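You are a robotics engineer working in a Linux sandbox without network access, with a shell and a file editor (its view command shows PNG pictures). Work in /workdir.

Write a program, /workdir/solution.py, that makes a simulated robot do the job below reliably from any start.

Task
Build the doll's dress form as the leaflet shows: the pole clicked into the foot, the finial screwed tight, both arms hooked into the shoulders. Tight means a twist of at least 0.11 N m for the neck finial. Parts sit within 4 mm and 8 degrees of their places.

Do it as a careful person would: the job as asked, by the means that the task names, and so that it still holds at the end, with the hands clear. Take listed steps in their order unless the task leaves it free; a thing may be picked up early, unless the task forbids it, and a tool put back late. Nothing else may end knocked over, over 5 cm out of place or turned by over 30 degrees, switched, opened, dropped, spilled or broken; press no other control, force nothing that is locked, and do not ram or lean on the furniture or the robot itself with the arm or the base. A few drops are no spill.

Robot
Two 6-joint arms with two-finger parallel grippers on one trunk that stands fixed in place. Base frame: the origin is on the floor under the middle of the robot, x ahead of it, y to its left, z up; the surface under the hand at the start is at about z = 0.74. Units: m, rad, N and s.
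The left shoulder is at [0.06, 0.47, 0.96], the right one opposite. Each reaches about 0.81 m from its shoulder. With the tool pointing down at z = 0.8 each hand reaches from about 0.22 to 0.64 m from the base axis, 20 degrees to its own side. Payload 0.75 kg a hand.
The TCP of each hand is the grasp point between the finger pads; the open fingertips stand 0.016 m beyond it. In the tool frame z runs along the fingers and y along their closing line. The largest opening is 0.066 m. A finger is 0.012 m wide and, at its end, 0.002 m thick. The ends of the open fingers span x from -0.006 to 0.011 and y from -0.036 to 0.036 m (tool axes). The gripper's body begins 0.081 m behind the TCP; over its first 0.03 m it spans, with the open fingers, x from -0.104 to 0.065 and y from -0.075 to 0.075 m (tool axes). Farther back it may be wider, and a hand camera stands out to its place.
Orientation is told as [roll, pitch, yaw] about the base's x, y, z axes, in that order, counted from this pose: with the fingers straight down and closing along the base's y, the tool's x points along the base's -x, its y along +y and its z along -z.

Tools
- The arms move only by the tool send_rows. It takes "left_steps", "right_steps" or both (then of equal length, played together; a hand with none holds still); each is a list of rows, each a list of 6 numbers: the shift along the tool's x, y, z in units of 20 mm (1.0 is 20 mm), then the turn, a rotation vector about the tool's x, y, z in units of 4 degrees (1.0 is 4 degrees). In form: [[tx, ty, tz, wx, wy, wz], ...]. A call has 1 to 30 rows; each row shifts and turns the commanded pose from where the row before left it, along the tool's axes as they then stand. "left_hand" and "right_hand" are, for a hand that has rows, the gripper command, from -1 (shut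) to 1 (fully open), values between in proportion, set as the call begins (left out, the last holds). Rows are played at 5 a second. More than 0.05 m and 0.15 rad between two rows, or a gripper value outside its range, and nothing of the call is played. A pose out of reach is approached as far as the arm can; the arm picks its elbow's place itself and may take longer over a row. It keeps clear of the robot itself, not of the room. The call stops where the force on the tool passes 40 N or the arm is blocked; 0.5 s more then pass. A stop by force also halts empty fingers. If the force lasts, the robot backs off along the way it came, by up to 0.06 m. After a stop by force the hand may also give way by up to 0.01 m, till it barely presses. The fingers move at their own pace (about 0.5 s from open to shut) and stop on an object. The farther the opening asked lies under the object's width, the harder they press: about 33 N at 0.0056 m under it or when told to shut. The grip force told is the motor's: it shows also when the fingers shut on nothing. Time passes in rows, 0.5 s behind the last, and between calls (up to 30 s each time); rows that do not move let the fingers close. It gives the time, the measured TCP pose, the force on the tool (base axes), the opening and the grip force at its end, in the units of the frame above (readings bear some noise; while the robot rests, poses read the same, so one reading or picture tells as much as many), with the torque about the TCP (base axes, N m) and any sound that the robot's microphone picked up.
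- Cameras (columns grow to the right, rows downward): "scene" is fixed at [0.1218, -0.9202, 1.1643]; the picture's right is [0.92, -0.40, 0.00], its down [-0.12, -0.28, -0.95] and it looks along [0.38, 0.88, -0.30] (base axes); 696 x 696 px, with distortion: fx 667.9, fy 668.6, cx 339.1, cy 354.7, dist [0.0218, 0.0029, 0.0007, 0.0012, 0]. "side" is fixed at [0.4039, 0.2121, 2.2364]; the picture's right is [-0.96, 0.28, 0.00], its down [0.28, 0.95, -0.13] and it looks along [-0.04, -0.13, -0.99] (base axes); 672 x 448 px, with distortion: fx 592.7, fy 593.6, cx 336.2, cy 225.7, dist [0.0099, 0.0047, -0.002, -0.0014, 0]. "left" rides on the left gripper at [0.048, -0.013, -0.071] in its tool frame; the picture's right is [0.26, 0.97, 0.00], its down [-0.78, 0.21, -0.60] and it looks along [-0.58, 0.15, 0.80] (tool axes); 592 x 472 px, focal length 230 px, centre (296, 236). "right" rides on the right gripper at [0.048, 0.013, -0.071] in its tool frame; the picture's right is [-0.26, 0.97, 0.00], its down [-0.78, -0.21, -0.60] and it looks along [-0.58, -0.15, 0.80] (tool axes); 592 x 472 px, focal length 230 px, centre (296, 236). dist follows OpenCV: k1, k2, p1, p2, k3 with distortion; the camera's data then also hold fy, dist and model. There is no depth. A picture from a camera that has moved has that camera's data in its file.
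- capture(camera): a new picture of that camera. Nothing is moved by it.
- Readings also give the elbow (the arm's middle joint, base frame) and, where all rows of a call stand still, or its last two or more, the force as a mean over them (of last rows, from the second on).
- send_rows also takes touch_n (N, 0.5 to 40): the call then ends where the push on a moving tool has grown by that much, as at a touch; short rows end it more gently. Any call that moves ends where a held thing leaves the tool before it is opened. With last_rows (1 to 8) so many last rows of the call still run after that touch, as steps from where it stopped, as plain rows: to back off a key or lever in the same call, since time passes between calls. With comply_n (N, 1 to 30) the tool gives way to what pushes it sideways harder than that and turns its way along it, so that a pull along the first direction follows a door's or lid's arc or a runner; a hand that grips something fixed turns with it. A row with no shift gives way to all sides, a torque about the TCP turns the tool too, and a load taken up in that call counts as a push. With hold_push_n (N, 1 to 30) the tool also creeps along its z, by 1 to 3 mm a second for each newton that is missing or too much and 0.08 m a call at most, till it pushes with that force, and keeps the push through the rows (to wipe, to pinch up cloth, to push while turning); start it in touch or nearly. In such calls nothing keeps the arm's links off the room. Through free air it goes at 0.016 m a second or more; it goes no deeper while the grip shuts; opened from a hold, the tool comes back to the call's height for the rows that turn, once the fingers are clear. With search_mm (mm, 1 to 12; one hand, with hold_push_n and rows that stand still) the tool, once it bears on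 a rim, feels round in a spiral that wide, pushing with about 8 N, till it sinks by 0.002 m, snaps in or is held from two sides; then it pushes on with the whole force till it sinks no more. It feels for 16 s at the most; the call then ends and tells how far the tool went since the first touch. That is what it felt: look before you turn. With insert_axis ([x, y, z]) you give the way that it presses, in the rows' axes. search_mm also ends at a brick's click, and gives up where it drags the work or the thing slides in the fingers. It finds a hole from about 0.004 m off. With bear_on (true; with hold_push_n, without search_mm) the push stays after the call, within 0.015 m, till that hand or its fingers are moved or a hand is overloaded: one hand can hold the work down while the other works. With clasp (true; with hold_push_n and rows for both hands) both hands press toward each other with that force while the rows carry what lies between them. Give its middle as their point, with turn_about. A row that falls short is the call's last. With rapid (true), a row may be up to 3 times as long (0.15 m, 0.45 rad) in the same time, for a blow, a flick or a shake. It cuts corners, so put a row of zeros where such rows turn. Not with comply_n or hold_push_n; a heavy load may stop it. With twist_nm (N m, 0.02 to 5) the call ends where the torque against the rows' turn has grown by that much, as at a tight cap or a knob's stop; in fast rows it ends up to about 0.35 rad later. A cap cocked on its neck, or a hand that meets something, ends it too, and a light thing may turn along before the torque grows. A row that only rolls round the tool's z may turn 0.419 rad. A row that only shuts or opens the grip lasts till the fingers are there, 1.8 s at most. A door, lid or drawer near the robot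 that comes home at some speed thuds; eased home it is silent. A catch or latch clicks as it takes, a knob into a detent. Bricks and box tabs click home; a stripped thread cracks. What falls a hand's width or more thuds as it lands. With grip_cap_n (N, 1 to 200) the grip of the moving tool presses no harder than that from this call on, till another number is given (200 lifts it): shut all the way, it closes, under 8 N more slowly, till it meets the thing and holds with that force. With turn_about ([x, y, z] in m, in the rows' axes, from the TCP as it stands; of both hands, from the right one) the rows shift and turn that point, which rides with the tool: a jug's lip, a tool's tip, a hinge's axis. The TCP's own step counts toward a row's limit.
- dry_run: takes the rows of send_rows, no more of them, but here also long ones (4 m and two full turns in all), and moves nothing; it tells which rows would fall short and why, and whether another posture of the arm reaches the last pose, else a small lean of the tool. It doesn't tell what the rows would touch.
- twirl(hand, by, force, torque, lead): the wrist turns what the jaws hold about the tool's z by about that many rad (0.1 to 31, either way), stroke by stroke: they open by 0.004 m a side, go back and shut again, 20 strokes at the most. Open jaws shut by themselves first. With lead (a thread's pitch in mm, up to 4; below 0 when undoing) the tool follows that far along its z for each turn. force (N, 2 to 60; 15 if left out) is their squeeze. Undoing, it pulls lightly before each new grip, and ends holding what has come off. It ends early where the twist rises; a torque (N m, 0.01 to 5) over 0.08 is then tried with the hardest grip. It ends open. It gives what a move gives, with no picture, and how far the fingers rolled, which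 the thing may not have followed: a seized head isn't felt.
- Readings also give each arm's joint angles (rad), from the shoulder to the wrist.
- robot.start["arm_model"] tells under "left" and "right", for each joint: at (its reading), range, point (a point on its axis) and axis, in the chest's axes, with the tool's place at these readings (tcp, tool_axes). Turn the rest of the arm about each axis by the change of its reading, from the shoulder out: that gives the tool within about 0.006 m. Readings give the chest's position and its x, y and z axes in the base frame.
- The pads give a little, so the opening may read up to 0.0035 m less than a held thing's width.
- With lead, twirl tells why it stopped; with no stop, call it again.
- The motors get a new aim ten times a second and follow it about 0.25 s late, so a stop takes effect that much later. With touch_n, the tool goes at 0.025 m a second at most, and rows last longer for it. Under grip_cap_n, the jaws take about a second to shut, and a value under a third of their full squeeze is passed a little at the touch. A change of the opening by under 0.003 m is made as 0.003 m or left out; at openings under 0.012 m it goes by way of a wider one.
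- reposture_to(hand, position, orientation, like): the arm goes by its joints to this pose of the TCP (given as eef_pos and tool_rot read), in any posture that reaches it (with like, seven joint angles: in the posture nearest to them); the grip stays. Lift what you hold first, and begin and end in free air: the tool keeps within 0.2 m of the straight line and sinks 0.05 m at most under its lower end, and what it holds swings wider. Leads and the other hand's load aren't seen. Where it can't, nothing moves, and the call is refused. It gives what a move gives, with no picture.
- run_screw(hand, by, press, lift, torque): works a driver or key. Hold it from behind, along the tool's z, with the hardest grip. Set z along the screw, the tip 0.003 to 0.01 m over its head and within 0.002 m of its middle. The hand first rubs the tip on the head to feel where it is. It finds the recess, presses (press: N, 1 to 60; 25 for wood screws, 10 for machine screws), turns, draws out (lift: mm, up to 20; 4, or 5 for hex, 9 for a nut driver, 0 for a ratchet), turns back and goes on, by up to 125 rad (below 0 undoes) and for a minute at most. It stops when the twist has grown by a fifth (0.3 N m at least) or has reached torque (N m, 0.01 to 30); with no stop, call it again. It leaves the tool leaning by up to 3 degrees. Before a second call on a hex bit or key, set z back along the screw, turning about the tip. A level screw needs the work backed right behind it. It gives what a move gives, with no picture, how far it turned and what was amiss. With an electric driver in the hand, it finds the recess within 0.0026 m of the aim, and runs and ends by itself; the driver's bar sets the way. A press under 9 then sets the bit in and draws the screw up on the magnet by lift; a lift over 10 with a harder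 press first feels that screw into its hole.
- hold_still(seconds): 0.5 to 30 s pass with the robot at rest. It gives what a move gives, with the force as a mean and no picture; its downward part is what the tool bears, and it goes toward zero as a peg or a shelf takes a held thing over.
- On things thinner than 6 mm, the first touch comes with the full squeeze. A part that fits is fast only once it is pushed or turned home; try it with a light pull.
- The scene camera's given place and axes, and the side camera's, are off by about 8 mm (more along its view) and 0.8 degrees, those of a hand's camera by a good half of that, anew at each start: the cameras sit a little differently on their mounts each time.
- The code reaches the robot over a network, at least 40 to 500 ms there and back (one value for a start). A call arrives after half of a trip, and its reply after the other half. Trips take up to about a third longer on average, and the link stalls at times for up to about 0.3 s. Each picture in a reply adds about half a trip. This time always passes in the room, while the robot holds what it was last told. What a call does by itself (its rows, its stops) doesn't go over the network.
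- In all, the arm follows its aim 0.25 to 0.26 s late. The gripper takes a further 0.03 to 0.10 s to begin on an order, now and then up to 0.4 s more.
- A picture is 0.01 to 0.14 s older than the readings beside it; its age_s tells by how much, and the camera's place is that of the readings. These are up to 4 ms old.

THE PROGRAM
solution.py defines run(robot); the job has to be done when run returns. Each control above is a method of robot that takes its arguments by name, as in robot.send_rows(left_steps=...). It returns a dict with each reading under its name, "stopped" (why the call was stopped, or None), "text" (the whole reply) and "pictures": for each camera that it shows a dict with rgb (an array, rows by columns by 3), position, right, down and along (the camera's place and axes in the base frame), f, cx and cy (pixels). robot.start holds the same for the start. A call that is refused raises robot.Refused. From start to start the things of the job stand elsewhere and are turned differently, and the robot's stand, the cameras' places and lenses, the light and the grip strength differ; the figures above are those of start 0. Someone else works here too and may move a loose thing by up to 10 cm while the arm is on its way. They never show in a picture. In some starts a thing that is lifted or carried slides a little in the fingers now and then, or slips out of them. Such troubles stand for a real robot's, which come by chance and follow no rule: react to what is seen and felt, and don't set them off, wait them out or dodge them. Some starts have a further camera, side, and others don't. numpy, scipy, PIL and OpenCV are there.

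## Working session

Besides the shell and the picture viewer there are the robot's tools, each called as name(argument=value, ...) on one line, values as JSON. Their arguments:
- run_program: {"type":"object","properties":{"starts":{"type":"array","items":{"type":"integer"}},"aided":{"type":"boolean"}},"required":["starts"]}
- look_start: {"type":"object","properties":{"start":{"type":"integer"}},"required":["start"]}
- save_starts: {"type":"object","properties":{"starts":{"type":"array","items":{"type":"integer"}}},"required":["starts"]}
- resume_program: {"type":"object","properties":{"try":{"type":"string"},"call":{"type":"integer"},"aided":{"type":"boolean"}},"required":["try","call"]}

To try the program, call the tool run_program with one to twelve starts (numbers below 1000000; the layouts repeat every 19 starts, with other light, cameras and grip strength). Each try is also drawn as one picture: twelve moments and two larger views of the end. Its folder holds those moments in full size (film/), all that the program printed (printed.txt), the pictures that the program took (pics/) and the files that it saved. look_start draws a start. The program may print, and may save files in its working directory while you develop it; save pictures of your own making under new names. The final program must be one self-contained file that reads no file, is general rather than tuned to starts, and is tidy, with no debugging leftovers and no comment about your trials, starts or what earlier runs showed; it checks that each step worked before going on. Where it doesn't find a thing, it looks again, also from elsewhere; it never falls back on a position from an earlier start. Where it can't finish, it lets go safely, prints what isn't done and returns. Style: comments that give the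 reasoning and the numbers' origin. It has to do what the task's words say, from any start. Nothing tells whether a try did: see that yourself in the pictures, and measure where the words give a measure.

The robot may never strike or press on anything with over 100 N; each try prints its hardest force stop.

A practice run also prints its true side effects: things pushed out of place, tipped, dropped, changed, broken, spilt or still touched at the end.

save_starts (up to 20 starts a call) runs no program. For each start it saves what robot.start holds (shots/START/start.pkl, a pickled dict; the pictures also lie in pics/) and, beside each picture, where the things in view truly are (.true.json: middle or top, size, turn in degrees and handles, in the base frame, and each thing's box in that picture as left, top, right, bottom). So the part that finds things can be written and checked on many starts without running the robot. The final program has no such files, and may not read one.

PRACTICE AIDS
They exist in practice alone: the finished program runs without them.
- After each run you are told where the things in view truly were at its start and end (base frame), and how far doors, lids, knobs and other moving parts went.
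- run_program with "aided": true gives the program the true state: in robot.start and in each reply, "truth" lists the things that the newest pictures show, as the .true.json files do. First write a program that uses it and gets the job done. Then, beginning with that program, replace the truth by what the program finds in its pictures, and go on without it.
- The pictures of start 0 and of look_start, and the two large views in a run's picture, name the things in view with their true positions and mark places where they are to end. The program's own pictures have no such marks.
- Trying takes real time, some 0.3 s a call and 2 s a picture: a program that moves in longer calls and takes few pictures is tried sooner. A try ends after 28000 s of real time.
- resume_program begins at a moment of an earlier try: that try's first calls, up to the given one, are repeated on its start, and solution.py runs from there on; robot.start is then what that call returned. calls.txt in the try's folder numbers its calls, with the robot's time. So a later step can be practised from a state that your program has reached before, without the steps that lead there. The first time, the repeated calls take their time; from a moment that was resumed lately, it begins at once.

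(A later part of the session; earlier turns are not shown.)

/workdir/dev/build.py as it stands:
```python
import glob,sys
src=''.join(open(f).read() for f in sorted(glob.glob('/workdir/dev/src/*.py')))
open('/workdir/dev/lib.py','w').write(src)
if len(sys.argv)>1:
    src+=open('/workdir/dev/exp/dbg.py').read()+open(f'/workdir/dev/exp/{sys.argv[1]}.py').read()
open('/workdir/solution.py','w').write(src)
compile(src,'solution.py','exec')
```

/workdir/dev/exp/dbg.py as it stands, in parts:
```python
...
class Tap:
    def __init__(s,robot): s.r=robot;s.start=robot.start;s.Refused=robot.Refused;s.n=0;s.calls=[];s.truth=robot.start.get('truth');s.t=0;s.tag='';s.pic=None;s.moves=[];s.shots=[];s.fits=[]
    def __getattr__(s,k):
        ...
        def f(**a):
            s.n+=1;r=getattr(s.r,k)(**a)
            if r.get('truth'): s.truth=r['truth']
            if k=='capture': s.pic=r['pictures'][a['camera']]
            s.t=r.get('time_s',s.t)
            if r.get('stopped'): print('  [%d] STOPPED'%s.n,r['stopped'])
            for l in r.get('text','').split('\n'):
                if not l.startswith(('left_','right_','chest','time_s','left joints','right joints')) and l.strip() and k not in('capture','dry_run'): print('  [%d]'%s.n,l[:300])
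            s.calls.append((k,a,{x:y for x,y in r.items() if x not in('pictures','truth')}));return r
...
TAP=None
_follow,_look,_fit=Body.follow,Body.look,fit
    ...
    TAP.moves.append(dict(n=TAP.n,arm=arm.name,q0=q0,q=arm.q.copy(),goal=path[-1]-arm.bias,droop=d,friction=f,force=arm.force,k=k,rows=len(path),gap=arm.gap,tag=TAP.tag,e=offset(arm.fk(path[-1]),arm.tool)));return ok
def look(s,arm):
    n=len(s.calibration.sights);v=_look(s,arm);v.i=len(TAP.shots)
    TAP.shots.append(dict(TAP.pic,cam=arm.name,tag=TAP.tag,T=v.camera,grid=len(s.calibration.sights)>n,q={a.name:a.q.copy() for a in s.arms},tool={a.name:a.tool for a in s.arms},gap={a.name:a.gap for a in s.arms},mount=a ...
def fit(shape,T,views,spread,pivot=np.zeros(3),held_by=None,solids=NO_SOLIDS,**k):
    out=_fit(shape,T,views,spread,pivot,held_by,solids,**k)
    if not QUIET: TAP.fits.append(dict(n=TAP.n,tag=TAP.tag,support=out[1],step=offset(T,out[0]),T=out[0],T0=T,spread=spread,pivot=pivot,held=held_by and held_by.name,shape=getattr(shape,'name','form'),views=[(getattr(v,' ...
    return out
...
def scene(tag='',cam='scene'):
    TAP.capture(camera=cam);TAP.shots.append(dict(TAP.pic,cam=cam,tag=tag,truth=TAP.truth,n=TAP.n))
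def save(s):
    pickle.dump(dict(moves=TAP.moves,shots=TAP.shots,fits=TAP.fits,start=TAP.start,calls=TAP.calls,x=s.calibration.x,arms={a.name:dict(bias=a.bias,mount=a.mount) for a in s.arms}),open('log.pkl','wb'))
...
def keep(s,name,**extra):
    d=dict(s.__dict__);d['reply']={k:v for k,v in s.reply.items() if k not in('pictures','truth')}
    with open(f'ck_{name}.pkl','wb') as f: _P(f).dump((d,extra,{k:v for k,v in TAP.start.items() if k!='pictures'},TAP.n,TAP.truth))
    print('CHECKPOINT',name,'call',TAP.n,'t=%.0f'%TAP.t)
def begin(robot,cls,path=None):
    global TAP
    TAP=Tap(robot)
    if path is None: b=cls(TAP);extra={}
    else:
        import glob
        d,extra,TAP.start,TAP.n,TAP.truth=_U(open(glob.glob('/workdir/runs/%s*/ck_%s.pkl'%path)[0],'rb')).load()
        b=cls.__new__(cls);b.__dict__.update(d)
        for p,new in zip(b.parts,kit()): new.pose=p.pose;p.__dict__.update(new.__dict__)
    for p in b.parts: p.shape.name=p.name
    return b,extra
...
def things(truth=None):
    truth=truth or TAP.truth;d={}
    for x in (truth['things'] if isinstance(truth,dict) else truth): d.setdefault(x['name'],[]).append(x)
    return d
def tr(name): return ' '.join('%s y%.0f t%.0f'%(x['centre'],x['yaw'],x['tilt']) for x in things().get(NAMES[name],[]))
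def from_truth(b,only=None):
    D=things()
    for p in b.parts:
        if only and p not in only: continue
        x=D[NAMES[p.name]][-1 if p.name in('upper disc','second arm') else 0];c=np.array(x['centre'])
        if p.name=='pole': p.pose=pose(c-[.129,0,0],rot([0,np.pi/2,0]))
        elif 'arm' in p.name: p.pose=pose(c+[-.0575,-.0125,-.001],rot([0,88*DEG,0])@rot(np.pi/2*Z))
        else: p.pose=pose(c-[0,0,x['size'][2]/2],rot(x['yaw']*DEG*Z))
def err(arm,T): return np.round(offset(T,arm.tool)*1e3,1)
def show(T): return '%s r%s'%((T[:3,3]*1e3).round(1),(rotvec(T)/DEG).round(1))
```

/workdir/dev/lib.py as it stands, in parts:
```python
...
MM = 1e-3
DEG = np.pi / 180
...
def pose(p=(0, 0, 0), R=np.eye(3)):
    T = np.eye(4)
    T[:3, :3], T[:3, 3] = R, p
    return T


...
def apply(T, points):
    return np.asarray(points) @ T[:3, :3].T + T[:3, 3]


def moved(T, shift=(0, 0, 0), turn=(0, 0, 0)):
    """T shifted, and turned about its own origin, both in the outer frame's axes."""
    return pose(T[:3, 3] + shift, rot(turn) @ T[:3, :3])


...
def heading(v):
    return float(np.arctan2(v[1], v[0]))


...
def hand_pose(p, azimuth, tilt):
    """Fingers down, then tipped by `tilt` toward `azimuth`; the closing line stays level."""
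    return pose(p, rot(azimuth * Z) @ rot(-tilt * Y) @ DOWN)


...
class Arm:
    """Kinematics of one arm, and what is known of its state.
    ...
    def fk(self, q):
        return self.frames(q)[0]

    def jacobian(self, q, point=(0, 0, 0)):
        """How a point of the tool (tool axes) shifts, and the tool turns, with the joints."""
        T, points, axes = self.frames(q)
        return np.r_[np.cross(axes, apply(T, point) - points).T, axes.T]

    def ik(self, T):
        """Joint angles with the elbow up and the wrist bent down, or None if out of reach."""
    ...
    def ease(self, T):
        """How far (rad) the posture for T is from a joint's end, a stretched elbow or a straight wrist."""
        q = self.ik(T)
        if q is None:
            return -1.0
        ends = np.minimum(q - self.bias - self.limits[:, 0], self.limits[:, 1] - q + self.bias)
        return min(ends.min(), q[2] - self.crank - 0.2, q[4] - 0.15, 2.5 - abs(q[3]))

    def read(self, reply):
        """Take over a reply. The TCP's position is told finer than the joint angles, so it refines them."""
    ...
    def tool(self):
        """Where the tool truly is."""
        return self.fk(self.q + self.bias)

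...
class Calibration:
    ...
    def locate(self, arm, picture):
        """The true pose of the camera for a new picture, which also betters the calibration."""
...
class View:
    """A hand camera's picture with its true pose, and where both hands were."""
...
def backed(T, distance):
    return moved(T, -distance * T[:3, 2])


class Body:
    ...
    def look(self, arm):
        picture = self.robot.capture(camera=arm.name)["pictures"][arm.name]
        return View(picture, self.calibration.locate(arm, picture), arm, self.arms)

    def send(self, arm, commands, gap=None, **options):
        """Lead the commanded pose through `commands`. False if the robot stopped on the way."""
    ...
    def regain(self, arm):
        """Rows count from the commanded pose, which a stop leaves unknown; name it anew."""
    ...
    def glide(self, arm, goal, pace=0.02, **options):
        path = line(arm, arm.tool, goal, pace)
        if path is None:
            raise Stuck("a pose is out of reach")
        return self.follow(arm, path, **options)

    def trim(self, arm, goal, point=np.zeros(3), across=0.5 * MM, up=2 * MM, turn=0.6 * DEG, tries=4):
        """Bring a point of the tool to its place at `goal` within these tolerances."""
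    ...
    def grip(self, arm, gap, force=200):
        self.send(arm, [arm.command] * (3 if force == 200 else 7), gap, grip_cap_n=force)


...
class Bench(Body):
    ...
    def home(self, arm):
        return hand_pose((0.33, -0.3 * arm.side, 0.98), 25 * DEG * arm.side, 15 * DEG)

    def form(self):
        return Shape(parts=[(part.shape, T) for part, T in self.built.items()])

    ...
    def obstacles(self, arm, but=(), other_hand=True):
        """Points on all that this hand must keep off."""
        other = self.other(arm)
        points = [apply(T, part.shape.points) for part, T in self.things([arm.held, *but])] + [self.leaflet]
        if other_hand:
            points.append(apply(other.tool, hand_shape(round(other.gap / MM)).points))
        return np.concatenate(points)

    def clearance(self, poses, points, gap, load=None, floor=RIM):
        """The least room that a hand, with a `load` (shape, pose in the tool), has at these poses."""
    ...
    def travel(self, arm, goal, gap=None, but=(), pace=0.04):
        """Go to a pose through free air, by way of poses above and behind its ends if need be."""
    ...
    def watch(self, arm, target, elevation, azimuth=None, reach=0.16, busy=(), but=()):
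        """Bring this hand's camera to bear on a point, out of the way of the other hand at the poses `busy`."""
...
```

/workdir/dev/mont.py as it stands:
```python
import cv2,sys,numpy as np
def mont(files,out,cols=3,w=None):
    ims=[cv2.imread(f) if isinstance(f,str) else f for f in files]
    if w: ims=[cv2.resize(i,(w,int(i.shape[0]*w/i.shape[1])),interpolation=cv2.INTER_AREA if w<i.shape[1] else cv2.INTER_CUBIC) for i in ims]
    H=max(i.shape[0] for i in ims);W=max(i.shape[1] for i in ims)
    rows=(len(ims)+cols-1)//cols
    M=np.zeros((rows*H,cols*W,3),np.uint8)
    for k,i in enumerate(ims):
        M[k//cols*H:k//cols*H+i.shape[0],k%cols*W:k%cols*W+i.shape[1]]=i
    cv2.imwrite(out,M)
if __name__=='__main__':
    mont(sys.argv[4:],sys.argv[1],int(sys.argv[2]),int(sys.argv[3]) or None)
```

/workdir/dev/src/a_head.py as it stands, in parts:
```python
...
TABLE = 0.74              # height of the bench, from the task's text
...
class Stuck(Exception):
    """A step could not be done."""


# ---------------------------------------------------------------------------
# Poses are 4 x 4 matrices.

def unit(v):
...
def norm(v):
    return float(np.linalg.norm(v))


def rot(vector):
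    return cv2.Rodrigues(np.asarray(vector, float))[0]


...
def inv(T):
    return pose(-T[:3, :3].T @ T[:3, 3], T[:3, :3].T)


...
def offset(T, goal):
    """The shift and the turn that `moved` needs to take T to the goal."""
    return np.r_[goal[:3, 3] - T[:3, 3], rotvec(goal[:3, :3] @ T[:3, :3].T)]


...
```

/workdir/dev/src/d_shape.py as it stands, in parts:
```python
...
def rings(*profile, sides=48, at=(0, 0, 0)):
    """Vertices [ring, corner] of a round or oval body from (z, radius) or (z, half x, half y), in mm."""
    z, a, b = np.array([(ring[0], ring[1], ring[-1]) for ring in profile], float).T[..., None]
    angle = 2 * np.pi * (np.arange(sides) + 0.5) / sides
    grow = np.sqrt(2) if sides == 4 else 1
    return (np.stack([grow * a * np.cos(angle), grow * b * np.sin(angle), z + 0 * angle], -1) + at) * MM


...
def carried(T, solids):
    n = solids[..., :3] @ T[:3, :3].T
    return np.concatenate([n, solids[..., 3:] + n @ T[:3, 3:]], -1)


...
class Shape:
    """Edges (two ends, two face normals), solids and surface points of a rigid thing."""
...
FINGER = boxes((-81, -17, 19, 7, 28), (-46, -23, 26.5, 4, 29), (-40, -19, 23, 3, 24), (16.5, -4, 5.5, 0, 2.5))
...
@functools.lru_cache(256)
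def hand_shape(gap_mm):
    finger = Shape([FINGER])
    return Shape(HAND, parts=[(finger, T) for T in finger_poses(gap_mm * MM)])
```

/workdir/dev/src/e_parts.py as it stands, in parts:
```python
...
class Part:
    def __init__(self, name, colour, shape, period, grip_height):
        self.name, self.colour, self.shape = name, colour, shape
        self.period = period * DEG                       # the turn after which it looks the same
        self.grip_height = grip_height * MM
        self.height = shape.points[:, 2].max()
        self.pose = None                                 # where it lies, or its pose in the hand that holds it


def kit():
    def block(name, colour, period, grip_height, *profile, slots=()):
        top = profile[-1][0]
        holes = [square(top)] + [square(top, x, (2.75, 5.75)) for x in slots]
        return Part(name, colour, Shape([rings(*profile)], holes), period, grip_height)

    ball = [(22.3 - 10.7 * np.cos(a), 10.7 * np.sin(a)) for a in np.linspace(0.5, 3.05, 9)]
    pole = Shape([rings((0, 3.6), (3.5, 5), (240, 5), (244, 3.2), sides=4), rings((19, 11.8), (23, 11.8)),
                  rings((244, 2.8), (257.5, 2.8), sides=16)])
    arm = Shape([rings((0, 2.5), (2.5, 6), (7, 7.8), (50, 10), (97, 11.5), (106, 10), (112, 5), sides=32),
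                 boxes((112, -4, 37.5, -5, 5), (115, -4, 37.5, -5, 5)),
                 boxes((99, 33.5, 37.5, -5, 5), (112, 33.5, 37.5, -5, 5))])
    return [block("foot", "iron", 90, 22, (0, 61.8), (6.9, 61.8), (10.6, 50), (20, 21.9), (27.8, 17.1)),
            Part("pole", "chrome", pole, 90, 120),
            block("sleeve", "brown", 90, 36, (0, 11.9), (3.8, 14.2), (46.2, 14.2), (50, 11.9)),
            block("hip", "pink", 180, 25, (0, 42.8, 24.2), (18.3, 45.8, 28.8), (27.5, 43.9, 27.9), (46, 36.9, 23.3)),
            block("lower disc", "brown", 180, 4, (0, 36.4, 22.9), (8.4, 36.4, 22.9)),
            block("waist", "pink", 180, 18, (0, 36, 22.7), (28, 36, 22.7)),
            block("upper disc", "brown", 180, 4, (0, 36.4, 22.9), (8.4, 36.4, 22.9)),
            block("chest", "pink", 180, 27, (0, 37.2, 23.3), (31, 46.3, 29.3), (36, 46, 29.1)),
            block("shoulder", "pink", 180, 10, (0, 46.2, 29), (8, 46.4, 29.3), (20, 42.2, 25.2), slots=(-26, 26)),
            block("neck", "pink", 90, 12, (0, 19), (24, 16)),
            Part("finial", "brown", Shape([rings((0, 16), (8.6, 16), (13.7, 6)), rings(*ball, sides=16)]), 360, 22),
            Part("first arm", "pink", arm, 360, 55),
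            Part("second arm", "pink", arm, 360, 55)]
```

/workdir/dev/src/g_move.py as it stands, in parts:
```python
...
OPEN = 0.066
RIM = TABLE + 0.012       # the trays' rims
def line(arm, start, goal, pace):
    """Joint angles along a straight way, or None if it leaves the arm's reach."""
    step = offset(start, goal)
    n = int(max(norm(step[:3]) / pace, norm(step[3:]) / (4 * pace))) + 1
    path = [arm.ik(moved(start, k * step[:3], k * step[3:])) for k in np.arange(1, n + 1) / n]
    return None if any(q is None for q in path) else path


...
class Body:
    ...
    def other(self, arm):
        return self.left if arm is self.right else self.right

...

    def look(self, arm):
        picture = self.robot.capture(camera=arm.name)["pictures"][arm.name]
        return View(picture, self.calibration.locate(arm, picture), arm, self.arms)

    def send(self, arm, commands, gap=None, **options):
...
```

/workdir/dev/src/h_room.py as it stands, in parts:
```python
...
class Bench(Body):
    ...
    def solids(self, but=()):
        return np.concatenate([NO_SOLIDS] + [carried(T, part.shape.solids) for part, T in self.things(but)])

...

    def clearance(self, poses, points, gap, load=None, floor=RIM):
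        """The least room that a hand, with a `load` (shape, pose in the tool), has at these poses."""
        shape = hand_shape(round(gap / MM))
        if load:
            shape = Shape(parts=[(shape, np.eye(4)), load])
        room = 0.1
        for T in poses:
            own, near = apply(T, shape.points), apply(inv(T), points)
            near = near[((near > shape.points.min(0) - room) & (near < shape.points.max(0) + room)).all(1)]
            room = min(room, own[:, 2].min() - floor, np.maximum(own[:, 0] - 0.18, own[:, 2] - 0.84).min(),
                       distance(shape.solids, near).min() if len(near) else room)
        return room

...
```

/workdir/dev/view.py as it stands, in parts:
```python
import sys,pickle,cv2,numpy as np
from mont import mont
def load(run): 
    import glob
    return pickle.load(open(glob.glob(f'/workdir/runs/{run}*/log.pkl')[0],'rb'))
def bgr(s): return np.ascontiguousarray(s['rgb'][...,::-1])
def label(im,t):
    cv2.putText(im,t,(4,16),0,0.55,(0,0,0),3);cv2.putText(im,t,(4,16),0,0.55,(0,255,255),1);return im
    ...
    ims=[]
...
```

resume_program(try="011_start0", call=50, aided=true)

```text
start 0: the program ran to its end; ended at 123 s after 24 calls; force stops 0; side effects: df pole is still touched; picture: runs/012_start0/film.png
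truly, at the start (base frame, m): dress form foot middle [0.43, 0.06, 0.754], turned -90.0 degrees; pole sleeve middle [0.524, -0.291, 0.77], turned 80.0 degrees; hip block middle [0.3, 0.245, 0.768], turned -90.0 degrees; waist disc middle [0.3, 0.38, 0.749], turned -90.0 degrees; waist block middle [0.4, 0.245, 0.759], turned -90.0 degrees; waist disc middle [0.421, 0.375, 0.749], turned -115.0 degrees; chest block middle [0.5, 0.245, 0.763], turned -90.0 degrees; shoulder block middle [0.5, 0.38, 0.755], turned -90.0 degrees; neck block middle [0.5, -0.21, 0.757], turned -90.0 degrees; padded arm middle [0.365, -0.173, 0.753], turned -90.0 degrees; padded arm middle [0.365, -0.258, 0.753], turned -90.0 degrees; square pole middle [0.402, -0.09, 0.762], turned -90.0 degrees; neck finial middle [0.5, -0.15, 0.761], turned -90.0 degrees; form block tray middle [0.4, 0.31, 0.746], turned -90.0 degrees; form fittings tray middle [0.4, -0.19, 0.748], turned -90.0 degrees
truly, at the end (base frame, m): dress form foot middle [0.43, 0.06, 0.754], turned -90.0 degrees; pole sleeve middle [0.524, -0.291, 0.77], turned 80.0 degrees; hip block middle [0.3, 0.245, 0.768], turned -90.0 degrees; waist disc middle [0.3, 0.38, 0.749], turned -90.0 degrees; waist block middle [0.4, 0.245, 0.759], turned -90.0 degrees; waist disc middle [0.421, 0.375, 0.749], turned -115.0 degrees; chest block middle [0.5, 0.245, 0.763], turned -90.0 degrees; shoulder block middle [0.5, 0.38, 0.755], turned -90.0 degrees; neck block middle [0.5, -0.21, 0.757], turned -90.0 degrees; padded arm middle [0.365, -0.173, 0.753], turned -90.0 degrees; padded arm middle [0.365, -0.258, 0.753], turned -90.0 degrees; square pole middle [0.43, 0.059, 0.878], turned 1.0 degrees; neck finial middle [0.5, -0.15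, 0.761], turned -90.0 degrees; form block tray middle [0.4, 0.31, 0.746], turned -90.0 degrees; form fittings tray middle [0.4, -0.19, 0.748], turned -90.0 degrees; leaflet middle [0.73, -0.265, 0.873], turned -83.0 degrees
4 [ 0.9  0.8 -3.  16.1 -2.  -0. ] [-12.1 -10.4  10.2] []
[0.43, 0.063, 0.879] y1 t1 [0.43, 0.06, 0.754] y-90 t0
regained [ 1.   0.8 -2.8 17.3 -1.7  0.6]
pull [-0.7 -1.5 -2.6 -6.1  3.2  1.2] [13.3 12.1 -7.6] [0.429, 0.06, 0.879] y1 t1 [0.43, 0.06, 0.754] y-90 t0
8 [ 1.  -0.2 -3.1 14.5 -0.8 -3.2] [-11.4 -10.1  11.9] []
[0.43, 0.062, 0.879] y1 t1 [0.43, 0.06, 0.754] y-90 t0
regained [ 1.2 -0.2 -3.  16.2 -0.4 -2.8]
pull [-0.6 -1.8 -2.7 -6.8  4.8 -4.1] [13.9 11.5 -6.4] [0.429, 0.06, 0.879] y1 t0 [0.43, 0.06, 0.754] y-90 t0
14 [ 2.4  1.2 -3.9 27.6  4.3 -5.8] [-9.2 -8.9 15.6] []
[0.432, 0.063, 0.879] y1 t2 [0.43, 0.06, 0.754] y-90 t0
regained [ 2.5  1.5 -3.6 31.9 10.3 -6. ]
pull [-1.4 -1.7 -2.9 -9.7  1.1  5.3] [ 6.3  5.3 -5.2] [0.428, 0.06, 0.879] y1 t1 [0.43, 0.06, 0.754] y-90 t0
  [69] heard: snap
24 [ 2.4  3.4 -5.1 56.9 -7.  -1.5] [-15.3 -16.1  24.7] ['heard']
[0.432, 0.066, 0.878] y0 t3 [0.43, 0.06, 0.754] y-90 t0
regained [ 2.1  3.4 -5.1 59.3  1.9 -1. ]
pull [  0.2  -2.7  -4.6 -10.1  10.6  -4.7] [ 4.7  5.  -4.9] [0.43, 0.059, 0.878] y1 t1 [0.43, 0.06, 0.754] y-90 t0
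```

```bash
cd /workdir/dev; cat > exp/e4.py <<'E'
def run(robot):
    b,_=begin(robot,Bench,('011','in'));L,R=b.arms;foot,pole=b.foot,b.pole
    try:
        T0=R.tool
        b.send(R,[R.command]*8,hold_push_n=22,insert_axis=(R.command[:3,:3].T@-Z).tolist());print(err(R,T0),R.force,b.reply.get('heard'));b.look(L);print(tr('pole'),tr('foot'))
        b.regain(R)
        for z in(0,.015,.03,.045):
            b.glide(R,moved(T0,z*Z),.004,free=False);b.look(L);print('pull',z,err(R,T0),R.force,tr('pole'),tr('foot'))
        b.travel(L,b.home(L))
        b.glide(R,moved(T0,[-.08,0,.045]),.01,free=False);scene();print('moved',err(R,T0),R.force,tr('pole'),tr('foot'))
        b.glide(R,moved(T0,[-.08,0,-.003]),.005,free=False);scene();print('down',err(R,T0),R.force,tr('pole'),tr('foot'))
        b.grip(R,.04);b.glide(R,backed(R.tool,.06));scene();print(tr('pole'),tr('foot'))
    except Exception: traceback.print_exc(file=sys.stdout)
    save(b)
E
python3 build.py e4
```

```text
(no output)
```

resume_program(try="011_start0", call=50, aided=true)

```text
start 0: the program ran to its end; ended at 125 s after 20 calls; force stops 1, the hardest at 40 N; side effects: none; picture: runs/013_start0/film.png
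truly, at the start (base frame, m): dress form foot middle [0.43, 0.06, 0.754], turned -90.0 degrees; pole sleeve middle [0.524, -0.291, 0.77], turned 80.0 degrees; hip block middle [0.3, 0.245, 0.768], turned -90.0 degrees; waist disc middle [0.3, 0.38, 0.749], turned -90.0 degrees; waist block middle [0.4, 0.245, 0.759], turned -90.0 degrees; waist disc middle [0.421, 0.375, 0.749], turned -115.0 degrees; chest block middle [0.5, 0.245, 0.763], turned -90.0 degrees; shoulder block middle [0.5, 0.38, 0.755], turned -90.0 degrees; neck block middle [0.5, -0.21, 0.757], turned -90.0 degrees; padded arm middle [0.365, -0.173, 0.753], turned -90.0 degrees; padded arm middle [0.365, -0.258, 0.753], turned -90.0 degrees; square pole middle [0.402, -0.09, 0.762], turned -90.0 degrees; neck finial middle [0.5, -0.15, 0.761], turned -90.0 degrees; form block tray middle [0.4, 0.31, 0.746], turned -90.0 degrees; form fittings tray middle [0.4, -0.19, 0.748], turned -90.0 degrees
truly, at the end (base frame, m): dress form foot middle [0.354, 0.052, 0.754], turned -90.0 degrees; pole sleeve middle [0.524, -0.291, 0.77], turned 80.0 degrees; hip block middle [0.3, 0.245, 0.768], turned -90.0 degrees; waist disc middle [0.3, 0.38, 0.749], turned -90.0 degrees; waist block middle [0.4, 0.245, 0.759], turned -90.0 degrees; waist disc middle [0.421, 0.375, 0.749], turned -115.0 degrees; chest block middle [0.5, 0.245, 0.763], turned -90.0 degrees; shoulder block middle [0.5, 0.38, 0.755], turned -90.0 degrees; neck block middle [0.5, -0.21, 0.757], turned -90.0 degrees; padded arm middle [0.365, -0.173, 0.753], turned -90.0 degrees; padded arm middle [0.365, -0.258, 0.753], turned -90.0 degrees; square pole middle [0.354, 0.052, 0.878], turned 0.0 degrees; neck finial middle [0.5, -0.15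, 0.761], turned -90.0 degrees; form fittings tray middle [0.4, -0.19, 0.748], turned -90.0 degrees; form block tray middle [0.4, 0.31, 0.746], turned -90.0 degrees
  [51] heard: snap
[ 3.   5.6 -4.4 59.  -5.8  1.5] [-14.7 -15.3  20.9] snap
[0.433, 0.068, 0.878] y0 t4 [0.43, 0.06, 0.754] y-90 t0
pull 0 [ 0.7 -1.4 -4.7  1.4  3.7  1.4] [ 4.9  4.8 -2.2] [0.43, 0.06, 0.878] y0 t0 [0.43, 0.06, 0.754] y-90 t0
pull 0.015 [ -0.   -2.8  -3.9 -22.4   9.5  -3.5] [14.1 11.  -9.8] [0.429, 0.058, 0.878] y0 t0 [0.43, 0.059, 0.754] y-90 t0
pull 0.03 [ -2.9  -4.6  -4.2 -43.3  18.7   1.3] [ 11.1   8.6 -16. ] [0.427, 0.056, 0.878] y1 t0 [0.427, 0.056, 0.754] y-89 t0
pull 0.045 [ -4.2  -5.8  -3.9 -63.6  28.4   9.7] [ 14.1  11.  -22.2] [0.425, 0.055, 0.878] y1 t0 [0.425, 0.055, 0.754] y-89 t0
  [63] STOPPED stopped in row 11 (right hand): the force on the tool passed its limit at 40 N (the readings are from after the stop); the commanded pose is now the measured one
  [63] stops so far: 1, the hardest at 40 N
  [63] stopped in row 11 (right hand): the force on the tool passed its limit at 40 N (the readings are from after the stop); the commanded pose is now the measured one
  [64] stops so far: 1, the hardest at 40 N
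moved [-75.2  -9.4  -4.1 -74.8  17.9  -3.7] [1.6 3.7 2.8] [0.354, 0.052, 0.878] y0 t0 [0.354, 0.052, 0.754] y-90 t0
  [66] stops so far: 1, the hardest at 40 N
down [-75.1  -4.4  -3.6   3.1   2.1 -11.6] [ 0.4 -9.2  4.9] [0.354, 0.057, 0.879] y0 t2 [0.354, 0.053, 0.755] y-90 t2
  [68] stops so far: 1, the hardest at 40 N
  [69] stops so far: 1, the hardest at 40 N
[0.354, 0.052, 0.878] y0 t0 [0.354, 0.052, 0.754] y-90 t0
```

```bash
cd /workdir/dev; cat > an7.py <<'E'
from view import *
from lib import *
np.set_printoptions(precision=2,suppress=True,linewidth=200)
st=load('011')['start'];A={h:Arm(h,st) for h in('left','right')}
for run in('012','013'):
    L=load(run);calls=L['calls']
    for m in L['moves']:
        if m['arm']!='right': continue
        a=A['right'];r=calls[m['n']-51][2]
        way=np.sign(m['goal']-m['q0']);cmd=m['goal']+m['droop']+way*m['friction']*(1,.3,.3,1,1,1)
        w=-np.r_[r['right_force'],r['right_torque']];tau=a.jacobian(m['q']).T@w
        print(run,m['n'],'dq',((cmd-m['q'])*1e3).round(0),'tau',tau,'K',(tau/(cmd-m['q'])).round(0))
for i,s in enumerate(sorted({tuple(np.round([t['centre'][:2] for t in __import__('json').load(open(f'/workdir/shots/{k}/pics/000_scene.true.json'))['things'] if 'foot' in t['name']][0],3)) for k in range(19)})): print(s,end=' ')
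E
python3 an7.py
```

```text
012 54 dq [  2. -37.   1.  -4.  -2.  16.] tau [ 2.25 -2.75  1.92 -0.95  2.27  0.17] K [ 1118.    74.  1691.   227. -1056.    11.]
012 56 dq [  2. -19.  -6.   7.   2.   4.] tau [-0.84  1.02 -0.31  0.22 -0.77  0.02] K [-422.  -53.   55.   30. -350.    4.]
012 60 dq [  1. -35.  -4. -10.   2.  19.] tau [ 2.71 -2.07  2.3  -1.    2.24  0.21] K [2217.   59. -624.   97. 1409.   11.]
012 62 dq [  3. -10.  -3.   4.   2.  -0.] tau [-0.52  1.62  0.01  0.12 -1.07  0.07] K [-152. -160.   -3.   27. -606. -403.]
012 66 dq [  2. -36.   1.   3.  -2.  14.] tau [ 1.2  -2.1   0.51 -0.32  1.15  0.19] K [ 593.   58.  542. -110. -523.   14.]
012 68 dq [ 2. -6. -6. 12.  2. -3.] tau [-1.01  1.61 -0.31  0.31 -0.75  0.04] K [-443. -269.   56.   25. -342.  -15.]
012 72 dq [  4. -38.  -2.  -6.   1.  12.] tau [ 0.52 -2.01  0.3  -0.21  0.9   0.19] K [ 137.   52. -161.   37.  950.   16.]
012 74 dq [  3. -20.  -9.  11.  11.  -2.] tau [ 0.74 -0.77  0.23 -0.01  0.37  0.  ] K [238.  39. -26.  -1.  33.  -1.]
013 54 dq [  1. -30.   5.  -1.  -6.   6.] tau [ 0.63 -0.36  1.22 -0.57  0.48  0.12] K [466.  12. 251. 591. -84.  20.]
013 56 dq [  3. -47.   1.   1.   7.  13.] tau [ 2.88 -4.36  0.91 -0.47  2.76  0.15] K [ 957.   92. 1448. -352.  392.   11.]
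013 58 dq [  2. -67.  -7.   6.   8.  21.] tau [ 2.39 -8.23 -1.86  0.38  3.09  0.2 ] K [1098.  124.  267.   62.  371.    9.]
013 60 dq [  4. -90.  -7.  20.   6.  20.] tau [  2.86 -11.68  -3.07   1.01   4.18   0.35] K [815. 130. 427.  50. 662.  18.]
013 64 dq [ 18. -99.   5.  26.  13.  21.] tau [ 0.01  1.76  1.8  -0.47  0.17  0.09] K [  1. -18. 366. -18.  13.   4.]
013 66 dq [12. -7. -7. -1. -1.  4.] tau [ 2.69  2.38  0.   -0.11 -0.66  0.12] K [ 224. -354.   -1.  104. 1008.   28.]
013 69 dq [ -2. -31.  -1.   2.   4.   3.] tau [ 0.93 -2.08  0.72 -0.54  1.37 -0.02] K [-455.   66. -746. -292.  317.   -7.]
(np.float64(0.38), np.float64(0.01)) (np.float64(0.38), np.float64(0.11)) (np.float64(0.43), np.float64(0.01)) (np.float64(0.43), np.float64(0.06)) (np.float64(0.43), np.float64(0.11)) (np.float64(0.48), np.float64(0.01)) (np.float64(0.53), np.float64(0.01)) (np.float64(0.53), np.float64(0.06)) 
```

```bash
cd /workdir/dev; cat > exp/e4.py <<'E'
def run(robot):
    b,_=begin(robot,Bench,('011','in'));L,R=b.arms;foot,pole=b.foot,b.pole
    try:
        b.grip(R,.03);R.held=None;b.built[pole]=pose(.009*Z);b.look(L);print(tr('pole'),tr('foot'))
        az=heading(R.tool[:3,2]);G=backed(hand_pose(apply(foot.pose,.044*Z),az,60*DEG),.009)
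        print('ease',R.ease(G),'room',b.clearance([G],b.obstacles(R),.03))
        b.glide(R,G);print(b.trim(R,G,across=1*MM));b.grip(R,0);print('gap',R.gap,tr('pole'));T0=R.tool;q0=R.ik(R.command)
        for lead in np.arange(.02,.2,.02):
            b.send(R,[R.fk(q0+lead*np.eye(6)[1])]*2);print('%.2f'%lead,err(R,T0),R.force,b.reply.get('heard'))
            if 'heard' in b.reply or R.force[2]>30: break
        b.look(L);print(tr('pole'),tr('foot'))
        b.send(R,[R.fk(q0)]*3);print(err(R,T0),R.force)
        b.travel(L,b.home(L))
        T0=R.tool;G=moved(T0,[-.09,0,0])
        b.glide(R,G,.008,free=False);scene();print('moved',err(R,G),R.force,tr('pole'),tr('foot'))
        b.glide(R,G,.008,free=False);scene();print('moved',err(R,G),R.force,tr('pole'),tr('foot'))
        foot.pose=moved(foot.pose,(R.tool-T0)[:3,3]*[1,1,0])
        b.grip(R,.04);b.glide(R,backed(R.tool,.06));v=b.look(R);print(tr('pole'),tr('foot'))
        b.watch(L,apply(foot.pose,.05*Z),35*DEG,reach=.2);v2=b.look(L)
        foot.pose,s=fit(b.form(),foot.pose,[v,v2],[3*MM,3*MM,1e-6,1e-6,1e-6,3*DEG]);print(show(foot.pose),s)
        keep(b,'pole')
    except Exception: traceback.print_exc(file=sys.stdout)
    save(b)
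E
sed -i "s/'time_s','left joints','right joints'))/'time_s','left joints','right joints','stop'))/" exp/dbg.py; python3 build.py e4
```

```text
(no output)
```

resume_program(try="011_start0", call=50, aided=true)

```text
start 0: the program ran to its end; ended at 123 s after 19 calls; force stops 0; side effects: none; picture: runs/014_start0/film.png
truly, at the start (base frame, m): dress form foot middle [0.43, 0.06, 0.754], turned -90.0 degrees; pole sleeve middle [0.524, -0.291, 0.77], turned 80.0 degrees; hip block middle [0.3, 0.245, 0.768], turned -90.0 degrees; waist disc middle [0.3, 0.38, 0.749], turned -90.0 degrees; waist block middle [0.4, 0.245, 0.759], turned -90.0 degrees; waist disc middle [0.421, 0.375, 0.749], turned -115.0 degrees; chest block middle [0.5, 0.245, 0.763], turned -90.0 degrees; shoulder block middle [0.5, 0.38, 0.755], turned -90.0 degrees; neck block middle [0.5, -0.21, 0.757], turned -90.0 degrees; padded arm middle [0.365, -0.173, 0.753], turned -90.0 degrees; padded arm middle [0.365, -0.258, 0.753], turned -90.0 degrees; square pole middle [0.402, -0.09, 0.762], turned -90.0 degrees; neck finial middle [0.5, -0.15, 0.761], turned -90.0 degrees; form block tray middle [0.4, 0.31, 0.746], turned -90.0 degrees; form fittings tray middle [0.4, -0.19, 0.748], turned -90.0 degrees
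truly, at the end (base frame, m): dress form foot middle [0.351, 0.055, 0.754], turned -90.0 degrees; pole sleeve middle [0.524, -0.291, 0.77], turned 80.0 degrees; hip block middle [0.3, 0.245, 0.768], turned -90.0 degrees; waist disc middle [0.3, 0.38, 0.749], turned -90.0 degrees; waist block middle [0.4, 0.245, 0.759], turned -90.0 degrees; waist disc middle [0.421, 0.375, 0.749], turned -115.0 degrees; chest block middle [0.5, 0.245, 0.763], turned -90.0 degrees; shoulder block middle [0.5, 0.38, 0.755], turned -90.0 degrees; neck block middle [0.5, -0.21, 0.757], turned -90.0 degrees; padded arm middle [0.365, -0.173, 0.753], turned -90.0 degrees; padded arm middle [0.365, -0.258, 0.753], turned -90.0 degrees; square pole middle [0.351, 0.055, 0.878], turned 0.0 degrees; neck finial middle [0.5, -0.15, 0.761], turned -90.0 degrees; form fittings tray middle [0.4, -0.19, 0.748], turned -90.0 degrees; form block tray middle [0.4, 0.31, 0.746], turned -90.0 degrees
[0.43, 0.06, 0.879] y1 t0 [0.43, 0.06, 0.754] y-90 t0
ease 0.24624442256231469 room 0.0037440334391002257
True
gap 0.0092 [0.429, 0.06, 0.88] y0 t0
0.02 [ 0.2  0.4 -0.5  2.9  1.4 -2.5] [-10.   -9.8   8.2] None
0.04 [ 0.7  0.4 -0.7  4.4  1.3 -3.8] [-10.7 -13.8  15.7] None
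  [57] heard: snap
0.06 [ 0.8  0.5 -1.8 10.2 11.2 -9.2] [-14.  -19.7  23. ] snap
[0.429, 0.06, 0.878] y0 t0 [0.429, 0.06, 0.754] y-90 t0
[ 0.2  0.4 -2.   7.3  3.  -4.4] [4.4 0.1 0.4]
moved [ 11.7  -5.4  -0.4  -5.4  -5.9 -25.3] [ 7.   1.3 -6.2] [0.351, 0.055, 0.878] y0 t0 [0.351, 0.055, 0.754] y-91 t0
moved [ 11.6  -5.5  -0.4  -5.6  -7.3 -24.5] [ 5.4 -1.8  0.4] [0.351, 0.055, 0.878] y0 t0 [0.351, 0.055, 0.754] y-90 t0
[0.351, 0.055, 0.878] y0 t0 [0.351, 0.055, 0.754] y-90 t0
[352.2  55.6 740. ] r[ -0.    0.  -89.8] 0.7650727650727651
CHECKPOINT pole call 69 t=123
```

```bash
cd /workdir/dev; python3 - <<'E'
import re
p='src/e_parts.py';s=open(p).read()
s=s.replace('''    def __init__(self, name, colour, shape, period, grip_height):
        self.name, self.colour, self.shape = name, colour, shape
        self.period = period * DEG                       # the turn after which it looks the same
        self.grip_height = grip_height * MM
        self.height = shape.points[:, 2].max()
        self.pose = None                                 # where it lies, or its pose in the hand that holds it
''','''    def __init__(self, name, colour, shape, period, grip_height, width, sides):
        self.name, self.colour, self.shape = name, colour, shape
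        self.turns = [pose(R=rot(a * DEG * Z)) for a in range(0, 360, period)]      # which leave it the same
        self.grip_point, self.width = grip_height * MM * Z, width * MM
        self.sides = sides                               # the azimuths (degrees) from which a hand may take it
        self.height = shape.points[:, 2].max()
        self.pose = None                                 # where it lies, or its pose in the hand that holds it
''')
s=s.replace('''        return Part(name, colour, Shape([rings(*profile)], holes), period, grip_height)
''','''        width = 2 * np.interp(grip_height, [ring[0] for ring in profile], [ring[-1] for ring in profile])
        sides = range(0, 360, 180 if period == 180 else 15)      # ovals fit the jaws only crosswise
        return Part(name, colour, Shape([rings(*profile)], holes), period, grip_height, width, sides)
''')
s=s.replace('Part("pole", "chrome", pole, 90, 120)','Part("pole", "chrome", pole, 90, 120, 10, (0, 90, 180, 270))')
s=s.replace('''            Part("finial", "brown", Shape([rings((0, 16), (8.6, 16), (13.7, 6)), rings(*ball, sides=16)]), 360, 22),''','''            Part("finial", "brown", finial, 15, 22, 21.4, range(0, 360, 15)),''')
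s=s.replace('''    pole = Shape(''','''    finial = Shape([rings((0, 16), (8.6, 16), (13.7, 6)), rings(*ball, sides=16)])
    pole = Shape(''')
s=s.replace('arm, 360, 55)','arm, 360, 48, 20, (90, 270))')
open(p,'w').write(s)

p='src/a_head.py';s=open(p).read()
s=s.replace('''    """A step could not be done."""
''','''    """A step could not be done."""


class Lost(Exception):
    """A part is not where it was thought to be."""
''')
open(p,'w').write(s)

p='src/g_move.py';s=open(p).read()
s=s.replace('''    def look(self, arm):
        picture = self.robot.capture(camera=arm.name)["pictures"][arm.name]
        return View(picture, self.calibration.locate(arm, picture), arm, self.arms)
''','''    def look(self, arm, close=False):
        """A new view. For close work it is placed by the arm's own readings, whose error then cancels."""
        picture = self.robot.capture(camera=arm.name)["pictures"][arm.name]
        camera = arm.tool @ arm.mount if close else self.calibration.locate(arm, picture)
        return View(picture, camera, arm, self.arms)
''')
open(p,'w').write(s)

p='exp/dbg.py';s=open(p).read()
s=s.replace("def look(s,arm):\n    n=len(s.calibration.sights);v=_look(s,arm)","def look(s,arm,*a,**k):\n    n=len(s.calibration.sights);v=_look(s,arm,*a,**k)")
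s=s.replace("    for p in b.parts: p.shape.name=p.name","    b.__dict__.update(extra.pop('_set',{}))\n    for p in b.parts: p.shape.name=p.name")
open(p,'w').write(s)

p='src/h_room.py';s=open(p).read()
s=s.replace('''    def clearance(self, poses, points, gap, load=None, floor=RIM):
        """The least room that a hand, with a `load` (shape, pose in the tool), has at these poses."""
        shape = hand_shape(round(gap / MM))
''','''    def clearance(self, poses, points, gap, load=None, tips=True):
        """The least room that a hand, with a `load` (shape, pose in the tool), has at these poses."""
        shape = hand_shape(round(gap / MM), tips)
''').replace('own[:, 2].min() - floor','own[:, 2].min() - RIM')
open(p,'w').write(s)

p='src/d_shape.py';s=open(p).read()
s=s.replace('''def hand_shape(gap_mm):
    finger = Shape([FINGER])
''','''def hand_shape(gap_mm, tips=True):
    """Without `tips`, the fingers lack the 25 mm that have to come close to things."""
    finger = Shape([FINGER if tips else np.r_[FINGER[:-1], [FINGER[-1] + 0.45 * (FINGER[-2] - FINGER[-1])]]])
''')
open(p,'w').write(s)
E
cat > src/j_hand.py <<'E'


# ---------------------------------------------------------------------------
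# Taking parts up and letting them go

PAD = 9 * MM              # the pads bear this far beyond the TCP
HOVER = 0.06 * Z
STILL = 1e-6              # the spread of what a fit is to leave alone


def grasps(part):
    for azimuth, tilt in itertools.product(part.sides, range(0, 91, 5)):
        T = backed(hand_pose(part.grip_point, azimuth * DEG, tilt * DEG), PAD)
        lowest = apply(T, FINGER[-1])[:, 2].min()
        yield moved(T, max(0, 1.5 * MM - lowest) * Z)    # the tips stay above the part's underside


class Handler(Bench):
    def opening(self, part):
        return min(OPEN, part.width + 0.02)

    def plan(self, part, ways):
        """The best hand and grasp, and the best of `ways` (each a list of poses for the part to pass)."""
        options, best = [], (0, None)
        for arm, grasp in itertools.product(self.arms, list(grasps(part))):
            T = part.pose @ grasp
            ease = min(arm.ease(T), arm.ease(moved(T, HOVER)), 0.5)
            if ease > 0 and T[2, 2] < -0.2:
                options += [(min([ease] + [arm.ease(P @ grasp) for P in way]), arm, grasp, way) for way in ways]
        points, gap = self.obstacles(self.left, [part], other_hand=False), self.opening(part)
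        for ease, arm, grasp, way in sorted(options, key=lambda o: -o[0]):
            if ease <= best[0]:
                break
            poses = [P @ grasp for P in [part.pose, moved(part.pose, HOVER / 2)] + way]
            poses += [moved(a, (b - a)[:3, 3] * k) for a, b in zip(poses[2:], poses[3:]) for k in (0.3, 0.6)]
            worth = ease * min(1, self.clearance(poses, points, gap, tips=False) / 0.014)
            if worth > best[0]:
                best = worth, (arm, grasp, way)
        return best[1]

    def refit(self, part, views, shift, turn):
        """Better the pose of a part that lies on the bench."""
        middle = part.shape.points.mean(0)
        up = np.abs(part.pose[2, :3]) > 0.7
        spread = np.r_[np.where(up, 1 * MM, shift), np.where(up, turn, 0.2 * DEG)]
        part.pose, support = fit(part.shape, part.pose, views, spread, middle, solids=self.solids([part]))
        if support < 0.55:
            raise Lost(part)

    def refit_held(self, arm, views, slack=1.0):
        """Better the pose of a held part. It can slide along the pads and swing about their closing line."""
        part = arm.held
        closing = np.abs(part.pose[1, :3]) ** 2
        spread = slack * np.r_[2 - closing, 1.5 + 2 * closing] * np.repeat([MM, DEG], 3)
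        part.pose, support = fit(part.shape, part.pose, views, spread, part.grip_point, arm, self.solids([part]))
        return support

    def pick(self, part, arm, grasp):
        self.travel(arm, moved(part.pose @ grasp, HOVER), self.opening(part))
        self.refit(part, [self.look(arm, close=True)], 3 * MM, 4 * DEG)
        goal = part.pose @ grasp
        self.glide(arm, moved(goal, HOVER * 0.7))
        self.glide(arm, moved(goal, 3 * MM * Z), 0.012)
        self.trim(arm, goal, across=1 * MM, up=1 * MM, turn=1 * DEG)
        self.grip(arm, 0)
        if abs(arm.gap - part.width) > 5 * MM:
            self.grip(arm, self.opening(part))
            self.glide(arm, moved(goal, HOVER))
            raise Lost(part)
        arm.held, part.pose = part, inv(arm.tool) @ part.pose
        self.glide(arm, moved(goal, HOVER), 0.015)

    def let_go(self, arm, gap=None):
        part, arm.held = arm.held, None
        part.pose = arm.tool @ part.pose
        self.grip(arm, gap or self.opening(part))
E
cat > exp/e5.py <<'E'
def thread(b,block):
    foot,pole=b.foot,b.pole;TAP.tag=block.name
    tip=(b.built[pole]@pose(pole.height*Z))[2,3]
    top=max([.032]+[T[2,3]+p.height for p,T in b.built.items() if p in b.blocks])
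    ways=[[foot.pose@pose(z*Z)@t for z in(tip+.025,top)] for t in block.turns]
    arm,grasp,way=b.plan(block,ways);helper=b.other(arm);seat=inv(foot.pose)@way[-1]
    print('==',block.name,arm.name,'tilt %.0f'%(np.arccos(-grasp[2,2])/DEG),'az %.0f %.0f'%(heading((block.pose@grasp)[:3,2])/DEG,heading((way[0]@grasp)[:3,2])/DEG))
    if norm(helper.tool[:2,3]-foot.pose[:2,3])<.15 and helper.tool[2,3]<1 or 1: b.travel(helper,b.home(helper),OPEN)
    b.pick(block,arm,grasp);print('gap',arm.gap,block.width)
    def at(z): return foot.pose@pose(z*Z,seat[:3,:3])@inv(block.pose)
    def rel(): return show(inv(foot.pose@pose(tip*Z,seat[:3,:3]))@arm.tool@block.pose)
    b.travel(arm,at(tip+.025))
    b.watch(helper,apply(foot.pose,tip*Z),20*DEG,helper.side*35*DEG,.15,busy=[at(tip+.025),at(top)])
    def see():
        vs=[b.look(a,True) for a in b.arms];p0,f0=block.pose,foot.pose
        s=b.refit_held(arm,vs)
        foot.pose,s2=fit(b.form(),foot.pose,vs,[1*MM,1*MM,.5*MM,STILL,STILL,STILL],solids=carried(arm.tool@block.pose,block.shape.solids))
        print('  held',offset(p0,block.pose)*1e3,'%.2f form'%s,offset(f0,foot.pose)[:3]*1e3,'%.2f'%s2,'rel',rel(),tr(block.name)[:60])
    b.glide(arm,at(tip+.008),.008);see()
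    print('  trim',b.trim(arm,at(tip+.004),block.pose[:3,3]),rel())
    for z in(-.008,-.024):
        b.glide(arm,at(tip+z),.005,free=False);print('  ',z,rel(),arm.force)
    see()
    b.glide(arm,at(top),.01,free=False);print('  down',err(arm,at(top)),arm.force)
    b.let_go(arm);b.built[block]=seat
    b.glide(arm,backed(arm.tool,.06));b.look(helper);print('  ',tr(block.name),'| want z %.4f'%(TABLE+top+block.height/2),tr('foot'))
def run(robot):
    b,_=begin(robot,Handler,('014','pole'))
    try:
        for block in b.blocks[:3]:
            for i in range(2):
                try:
                    thread(b,block);break
                except Lost: print('lost');scene();from_truth(b,[block])
        keep(b,'three')
    except Exception: traceback.print_exc(file=sys.stdout)
    save(b)
E
python3 build.py e5
```

```text
(no output)
```

resume_program(try="014_start0", call=69, aided=true)

```text
start 0: the program ran to its end; ended at 288 s after 77 calls; force stops 0; side effects: none; picture: runs/015_start0/film.png
truly, at the start (base frame, m): dress form foot middle [0.43, 0.06, 0.754], turned -90.0 degrees; pole sleeve middle [0.524, -0.291, 0.77], turned 80.0 degrees; hip block middle [0.3, 0.245, 0.768], turned -90.0 degrees; waist disc middle [0.3, 0.38, 0.749], turned -90.0 degrees; waist block middle [0.4, 0.245, 0.759], turned -90.0 degrees; waist disc middle [0.421, 0.375, 0.749], turned -115.0 degrees; chest block middle [0.5, 0.245, 0.763], turned -90.0 degrees; shoulder block middle [0.5, 0.38, 0.755], turned -90.0 degrees; neck block middle [0.5, -0.21, 0.757], turned -90.0 degrees; padded arm middle [0.365, -0.173, 0.753], turned -90.0 degrees; padded arm middle [0.365, -0.258, 0.753], turned -90.0 degrees; square pole middle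 [0.402, -0.09, 0.762], turned -90.0 degrees; neck finial middle [0.5, -0.15, 0.761], turned -90.0 degrees; form block tray middle [0.4, 0.31, 0.746], turned -90.0 degrees; form fittings tray middle [0.4, -0.19, 0.748], turned -90.0 degrees
truly, at the end (base frame, m): dress form foot middle [0.351, 0.054, 0.754], turned -88.0 degrees; pole sleeve middle [0.352, 0.054, 0.797], turned 92.0 degrees; hip block middle [0.352, 0.053, 0.845], turned 92.0 degrees; waist disc middle [0.351, 0.053, 0.872], turned 92.0 degrees; waist block middle [0.4, 0.245, 0.759], turned -90.0 degrees; waist disc middle [0.421, 0.375, 0.749], turned -115.0 degrees; chest block middle [0.5, 0.245, 0.763], turned -90.0 degrees; shoulder block middle [0.5, 0.38, 0.755], turned -90.0 degrees; neck block middle [0.5, -0.21, 0.757], turned -90.0 degrees; padded arm middle [0.365, -0.173, 0.753], turned -90.0 degrees; padded arm middle [0.365, -0.258, 0.753], turned -90.0 degrees; square pole middle [0.351, 0.054, 0.878], turned 2.0 degrees; neck finial middle [0.5, -0.15, 0.761], turned -90.0 degrees; form block tray middle [0.4, 0.31, 0.746], turned -90.0 degrees; form fittings tray middle [0.4, -0.19, 0.748], turned -90.0 degrees
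== sleeve right tilt 60 az 80 90
gap 0.0275 0.028399999999999998
  held [-0.3  0.5  1.   1.7 -2.3  7.8] 0.70 form [-0.1  0.1 -0.7] 0.61 rel [ 1.  -1.4 10. ] r[-0.3 -0.3 -0.3] [0.352, 0.056, 1.042] y90 t1
  trim True [-0.2  0.1  3.6] r[-0.1  0.   0. ]
   -0.008 [-1.  -0.3 -9. ] r[ 0.2  0.3 -0.2] [-6.  -7.1 -3.5]
   -0.024 [  0.4  -1.  -24.5] r[-0.1  0.1 -0.2] [6.  5.2 2.1]
  held [ 0.2  0.1 -0.4  4.1  7.9  0.2] 0.75 form [ 0.4 -0.3 -0. ] 0.95 rel [  0.3  -0.5 -24.5] r[-0.2  0.6 -0.5] [0.352, 0.056, 1.008] y90 t0
  down [ 1.3 -0.8 -0.5 -7.   2.5 -3.8] [-4.7 -3.1  0.8]
   [0.352, 0.055, 0.797] y91 t0 | want z 0.7970 [0.352, 0.055, 0.754] y-90 t0
== hip left tilt 55 az 90 -90
gap 0.0564 0.056289130434782605
  held [ 0.4 -0.1  1.3 -2.2 32.2  2.4] 0.54 form [ 1.2  0.2 -0.1] 0.75 rel [-1.3  1.   7. ] r[-0.4 -1.8  0.2] [0.351, 0.053, 1.036] y91 t0
  trim False [ 0.1 -1.   4.3] r[-0.1  0.1  0.3]
   -0.008 [ 0.4  0.6 -9.2] r[ 0.3 -0.1  0. ] [-3.9  1.2 -2. ]
   -0.024 [  0.4   0.7 -24.2] r[ 0.3 -0.   0. ] [-1.7 -0.7 -0.7]
  held [-0.  -0.9  0.4  6.9  4.4 -0.9] 0.46 form [-0.  -0.1 -0. ] 0.88 rel [  0.2   1.6 -24.4] r[ 0.6 -0.3 -0.3] [0.352, 0.056, 1.005] y90 t2
  down [-0.8 -1.1 -0.2  1.1  2.  -4.8] [-0.2  2.6  0.6]
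   [0.352, 0.054, 0.845] y91 t0 | want z 0.8450 [0.352, 0.055, 0.754] y-90 t0
== lower disc left tilt 20 az 90 -90
gap 0.0446 0.0458
  held [ -0.7  -0.6   1.1 -43.2  -3.1  24.8] 0.63 form [0.  0.3 0.2] 0.79 rel [-1.   0.6  3. ] r[-2.5 -0.4 -0.3] [0.351, 0.054, 1.014] y91 t1 [0.421, 0.375, 0.749] y-115 t0
  trim False [ 2.  -1.6  4.1] r[-0.2 -0.6  0.2]
   -0.008 [-0.6 -0.1 -7.5] r[0.2 0.3 0.4] [ 2.3 -2.7  1.4]
   -0.024 [ -0.4   0.3 -23.2] r[-0.1  0.2  0. ] [-3.3  3.4  0.3]
  held [ 0.3 -0.1 -0.8 -9.6 17.2  8. ] 0.67 form [-0.5 -0.4 -0.5] 0.60 rel [  0.5  -0.1 -22.1] r[-0.8 -0.8 -0.3] [0.353, 0.054, 0.988] y91 t3 [0.421, 0.375, 0.749] y-115 t0
  down [  0.2  -4.8  14.5 -30.4  -8.7   6.2] [-1.2  1.2 10.8]
   [0.351, 0.053, 0.872] y92 t0 [0.421, 0.375, 0.749] y-115 t0 | want z 0.8722 [0.351, 0.054, 0.754] y-88 t0
CHECKPOINT three call 146 t=287
```

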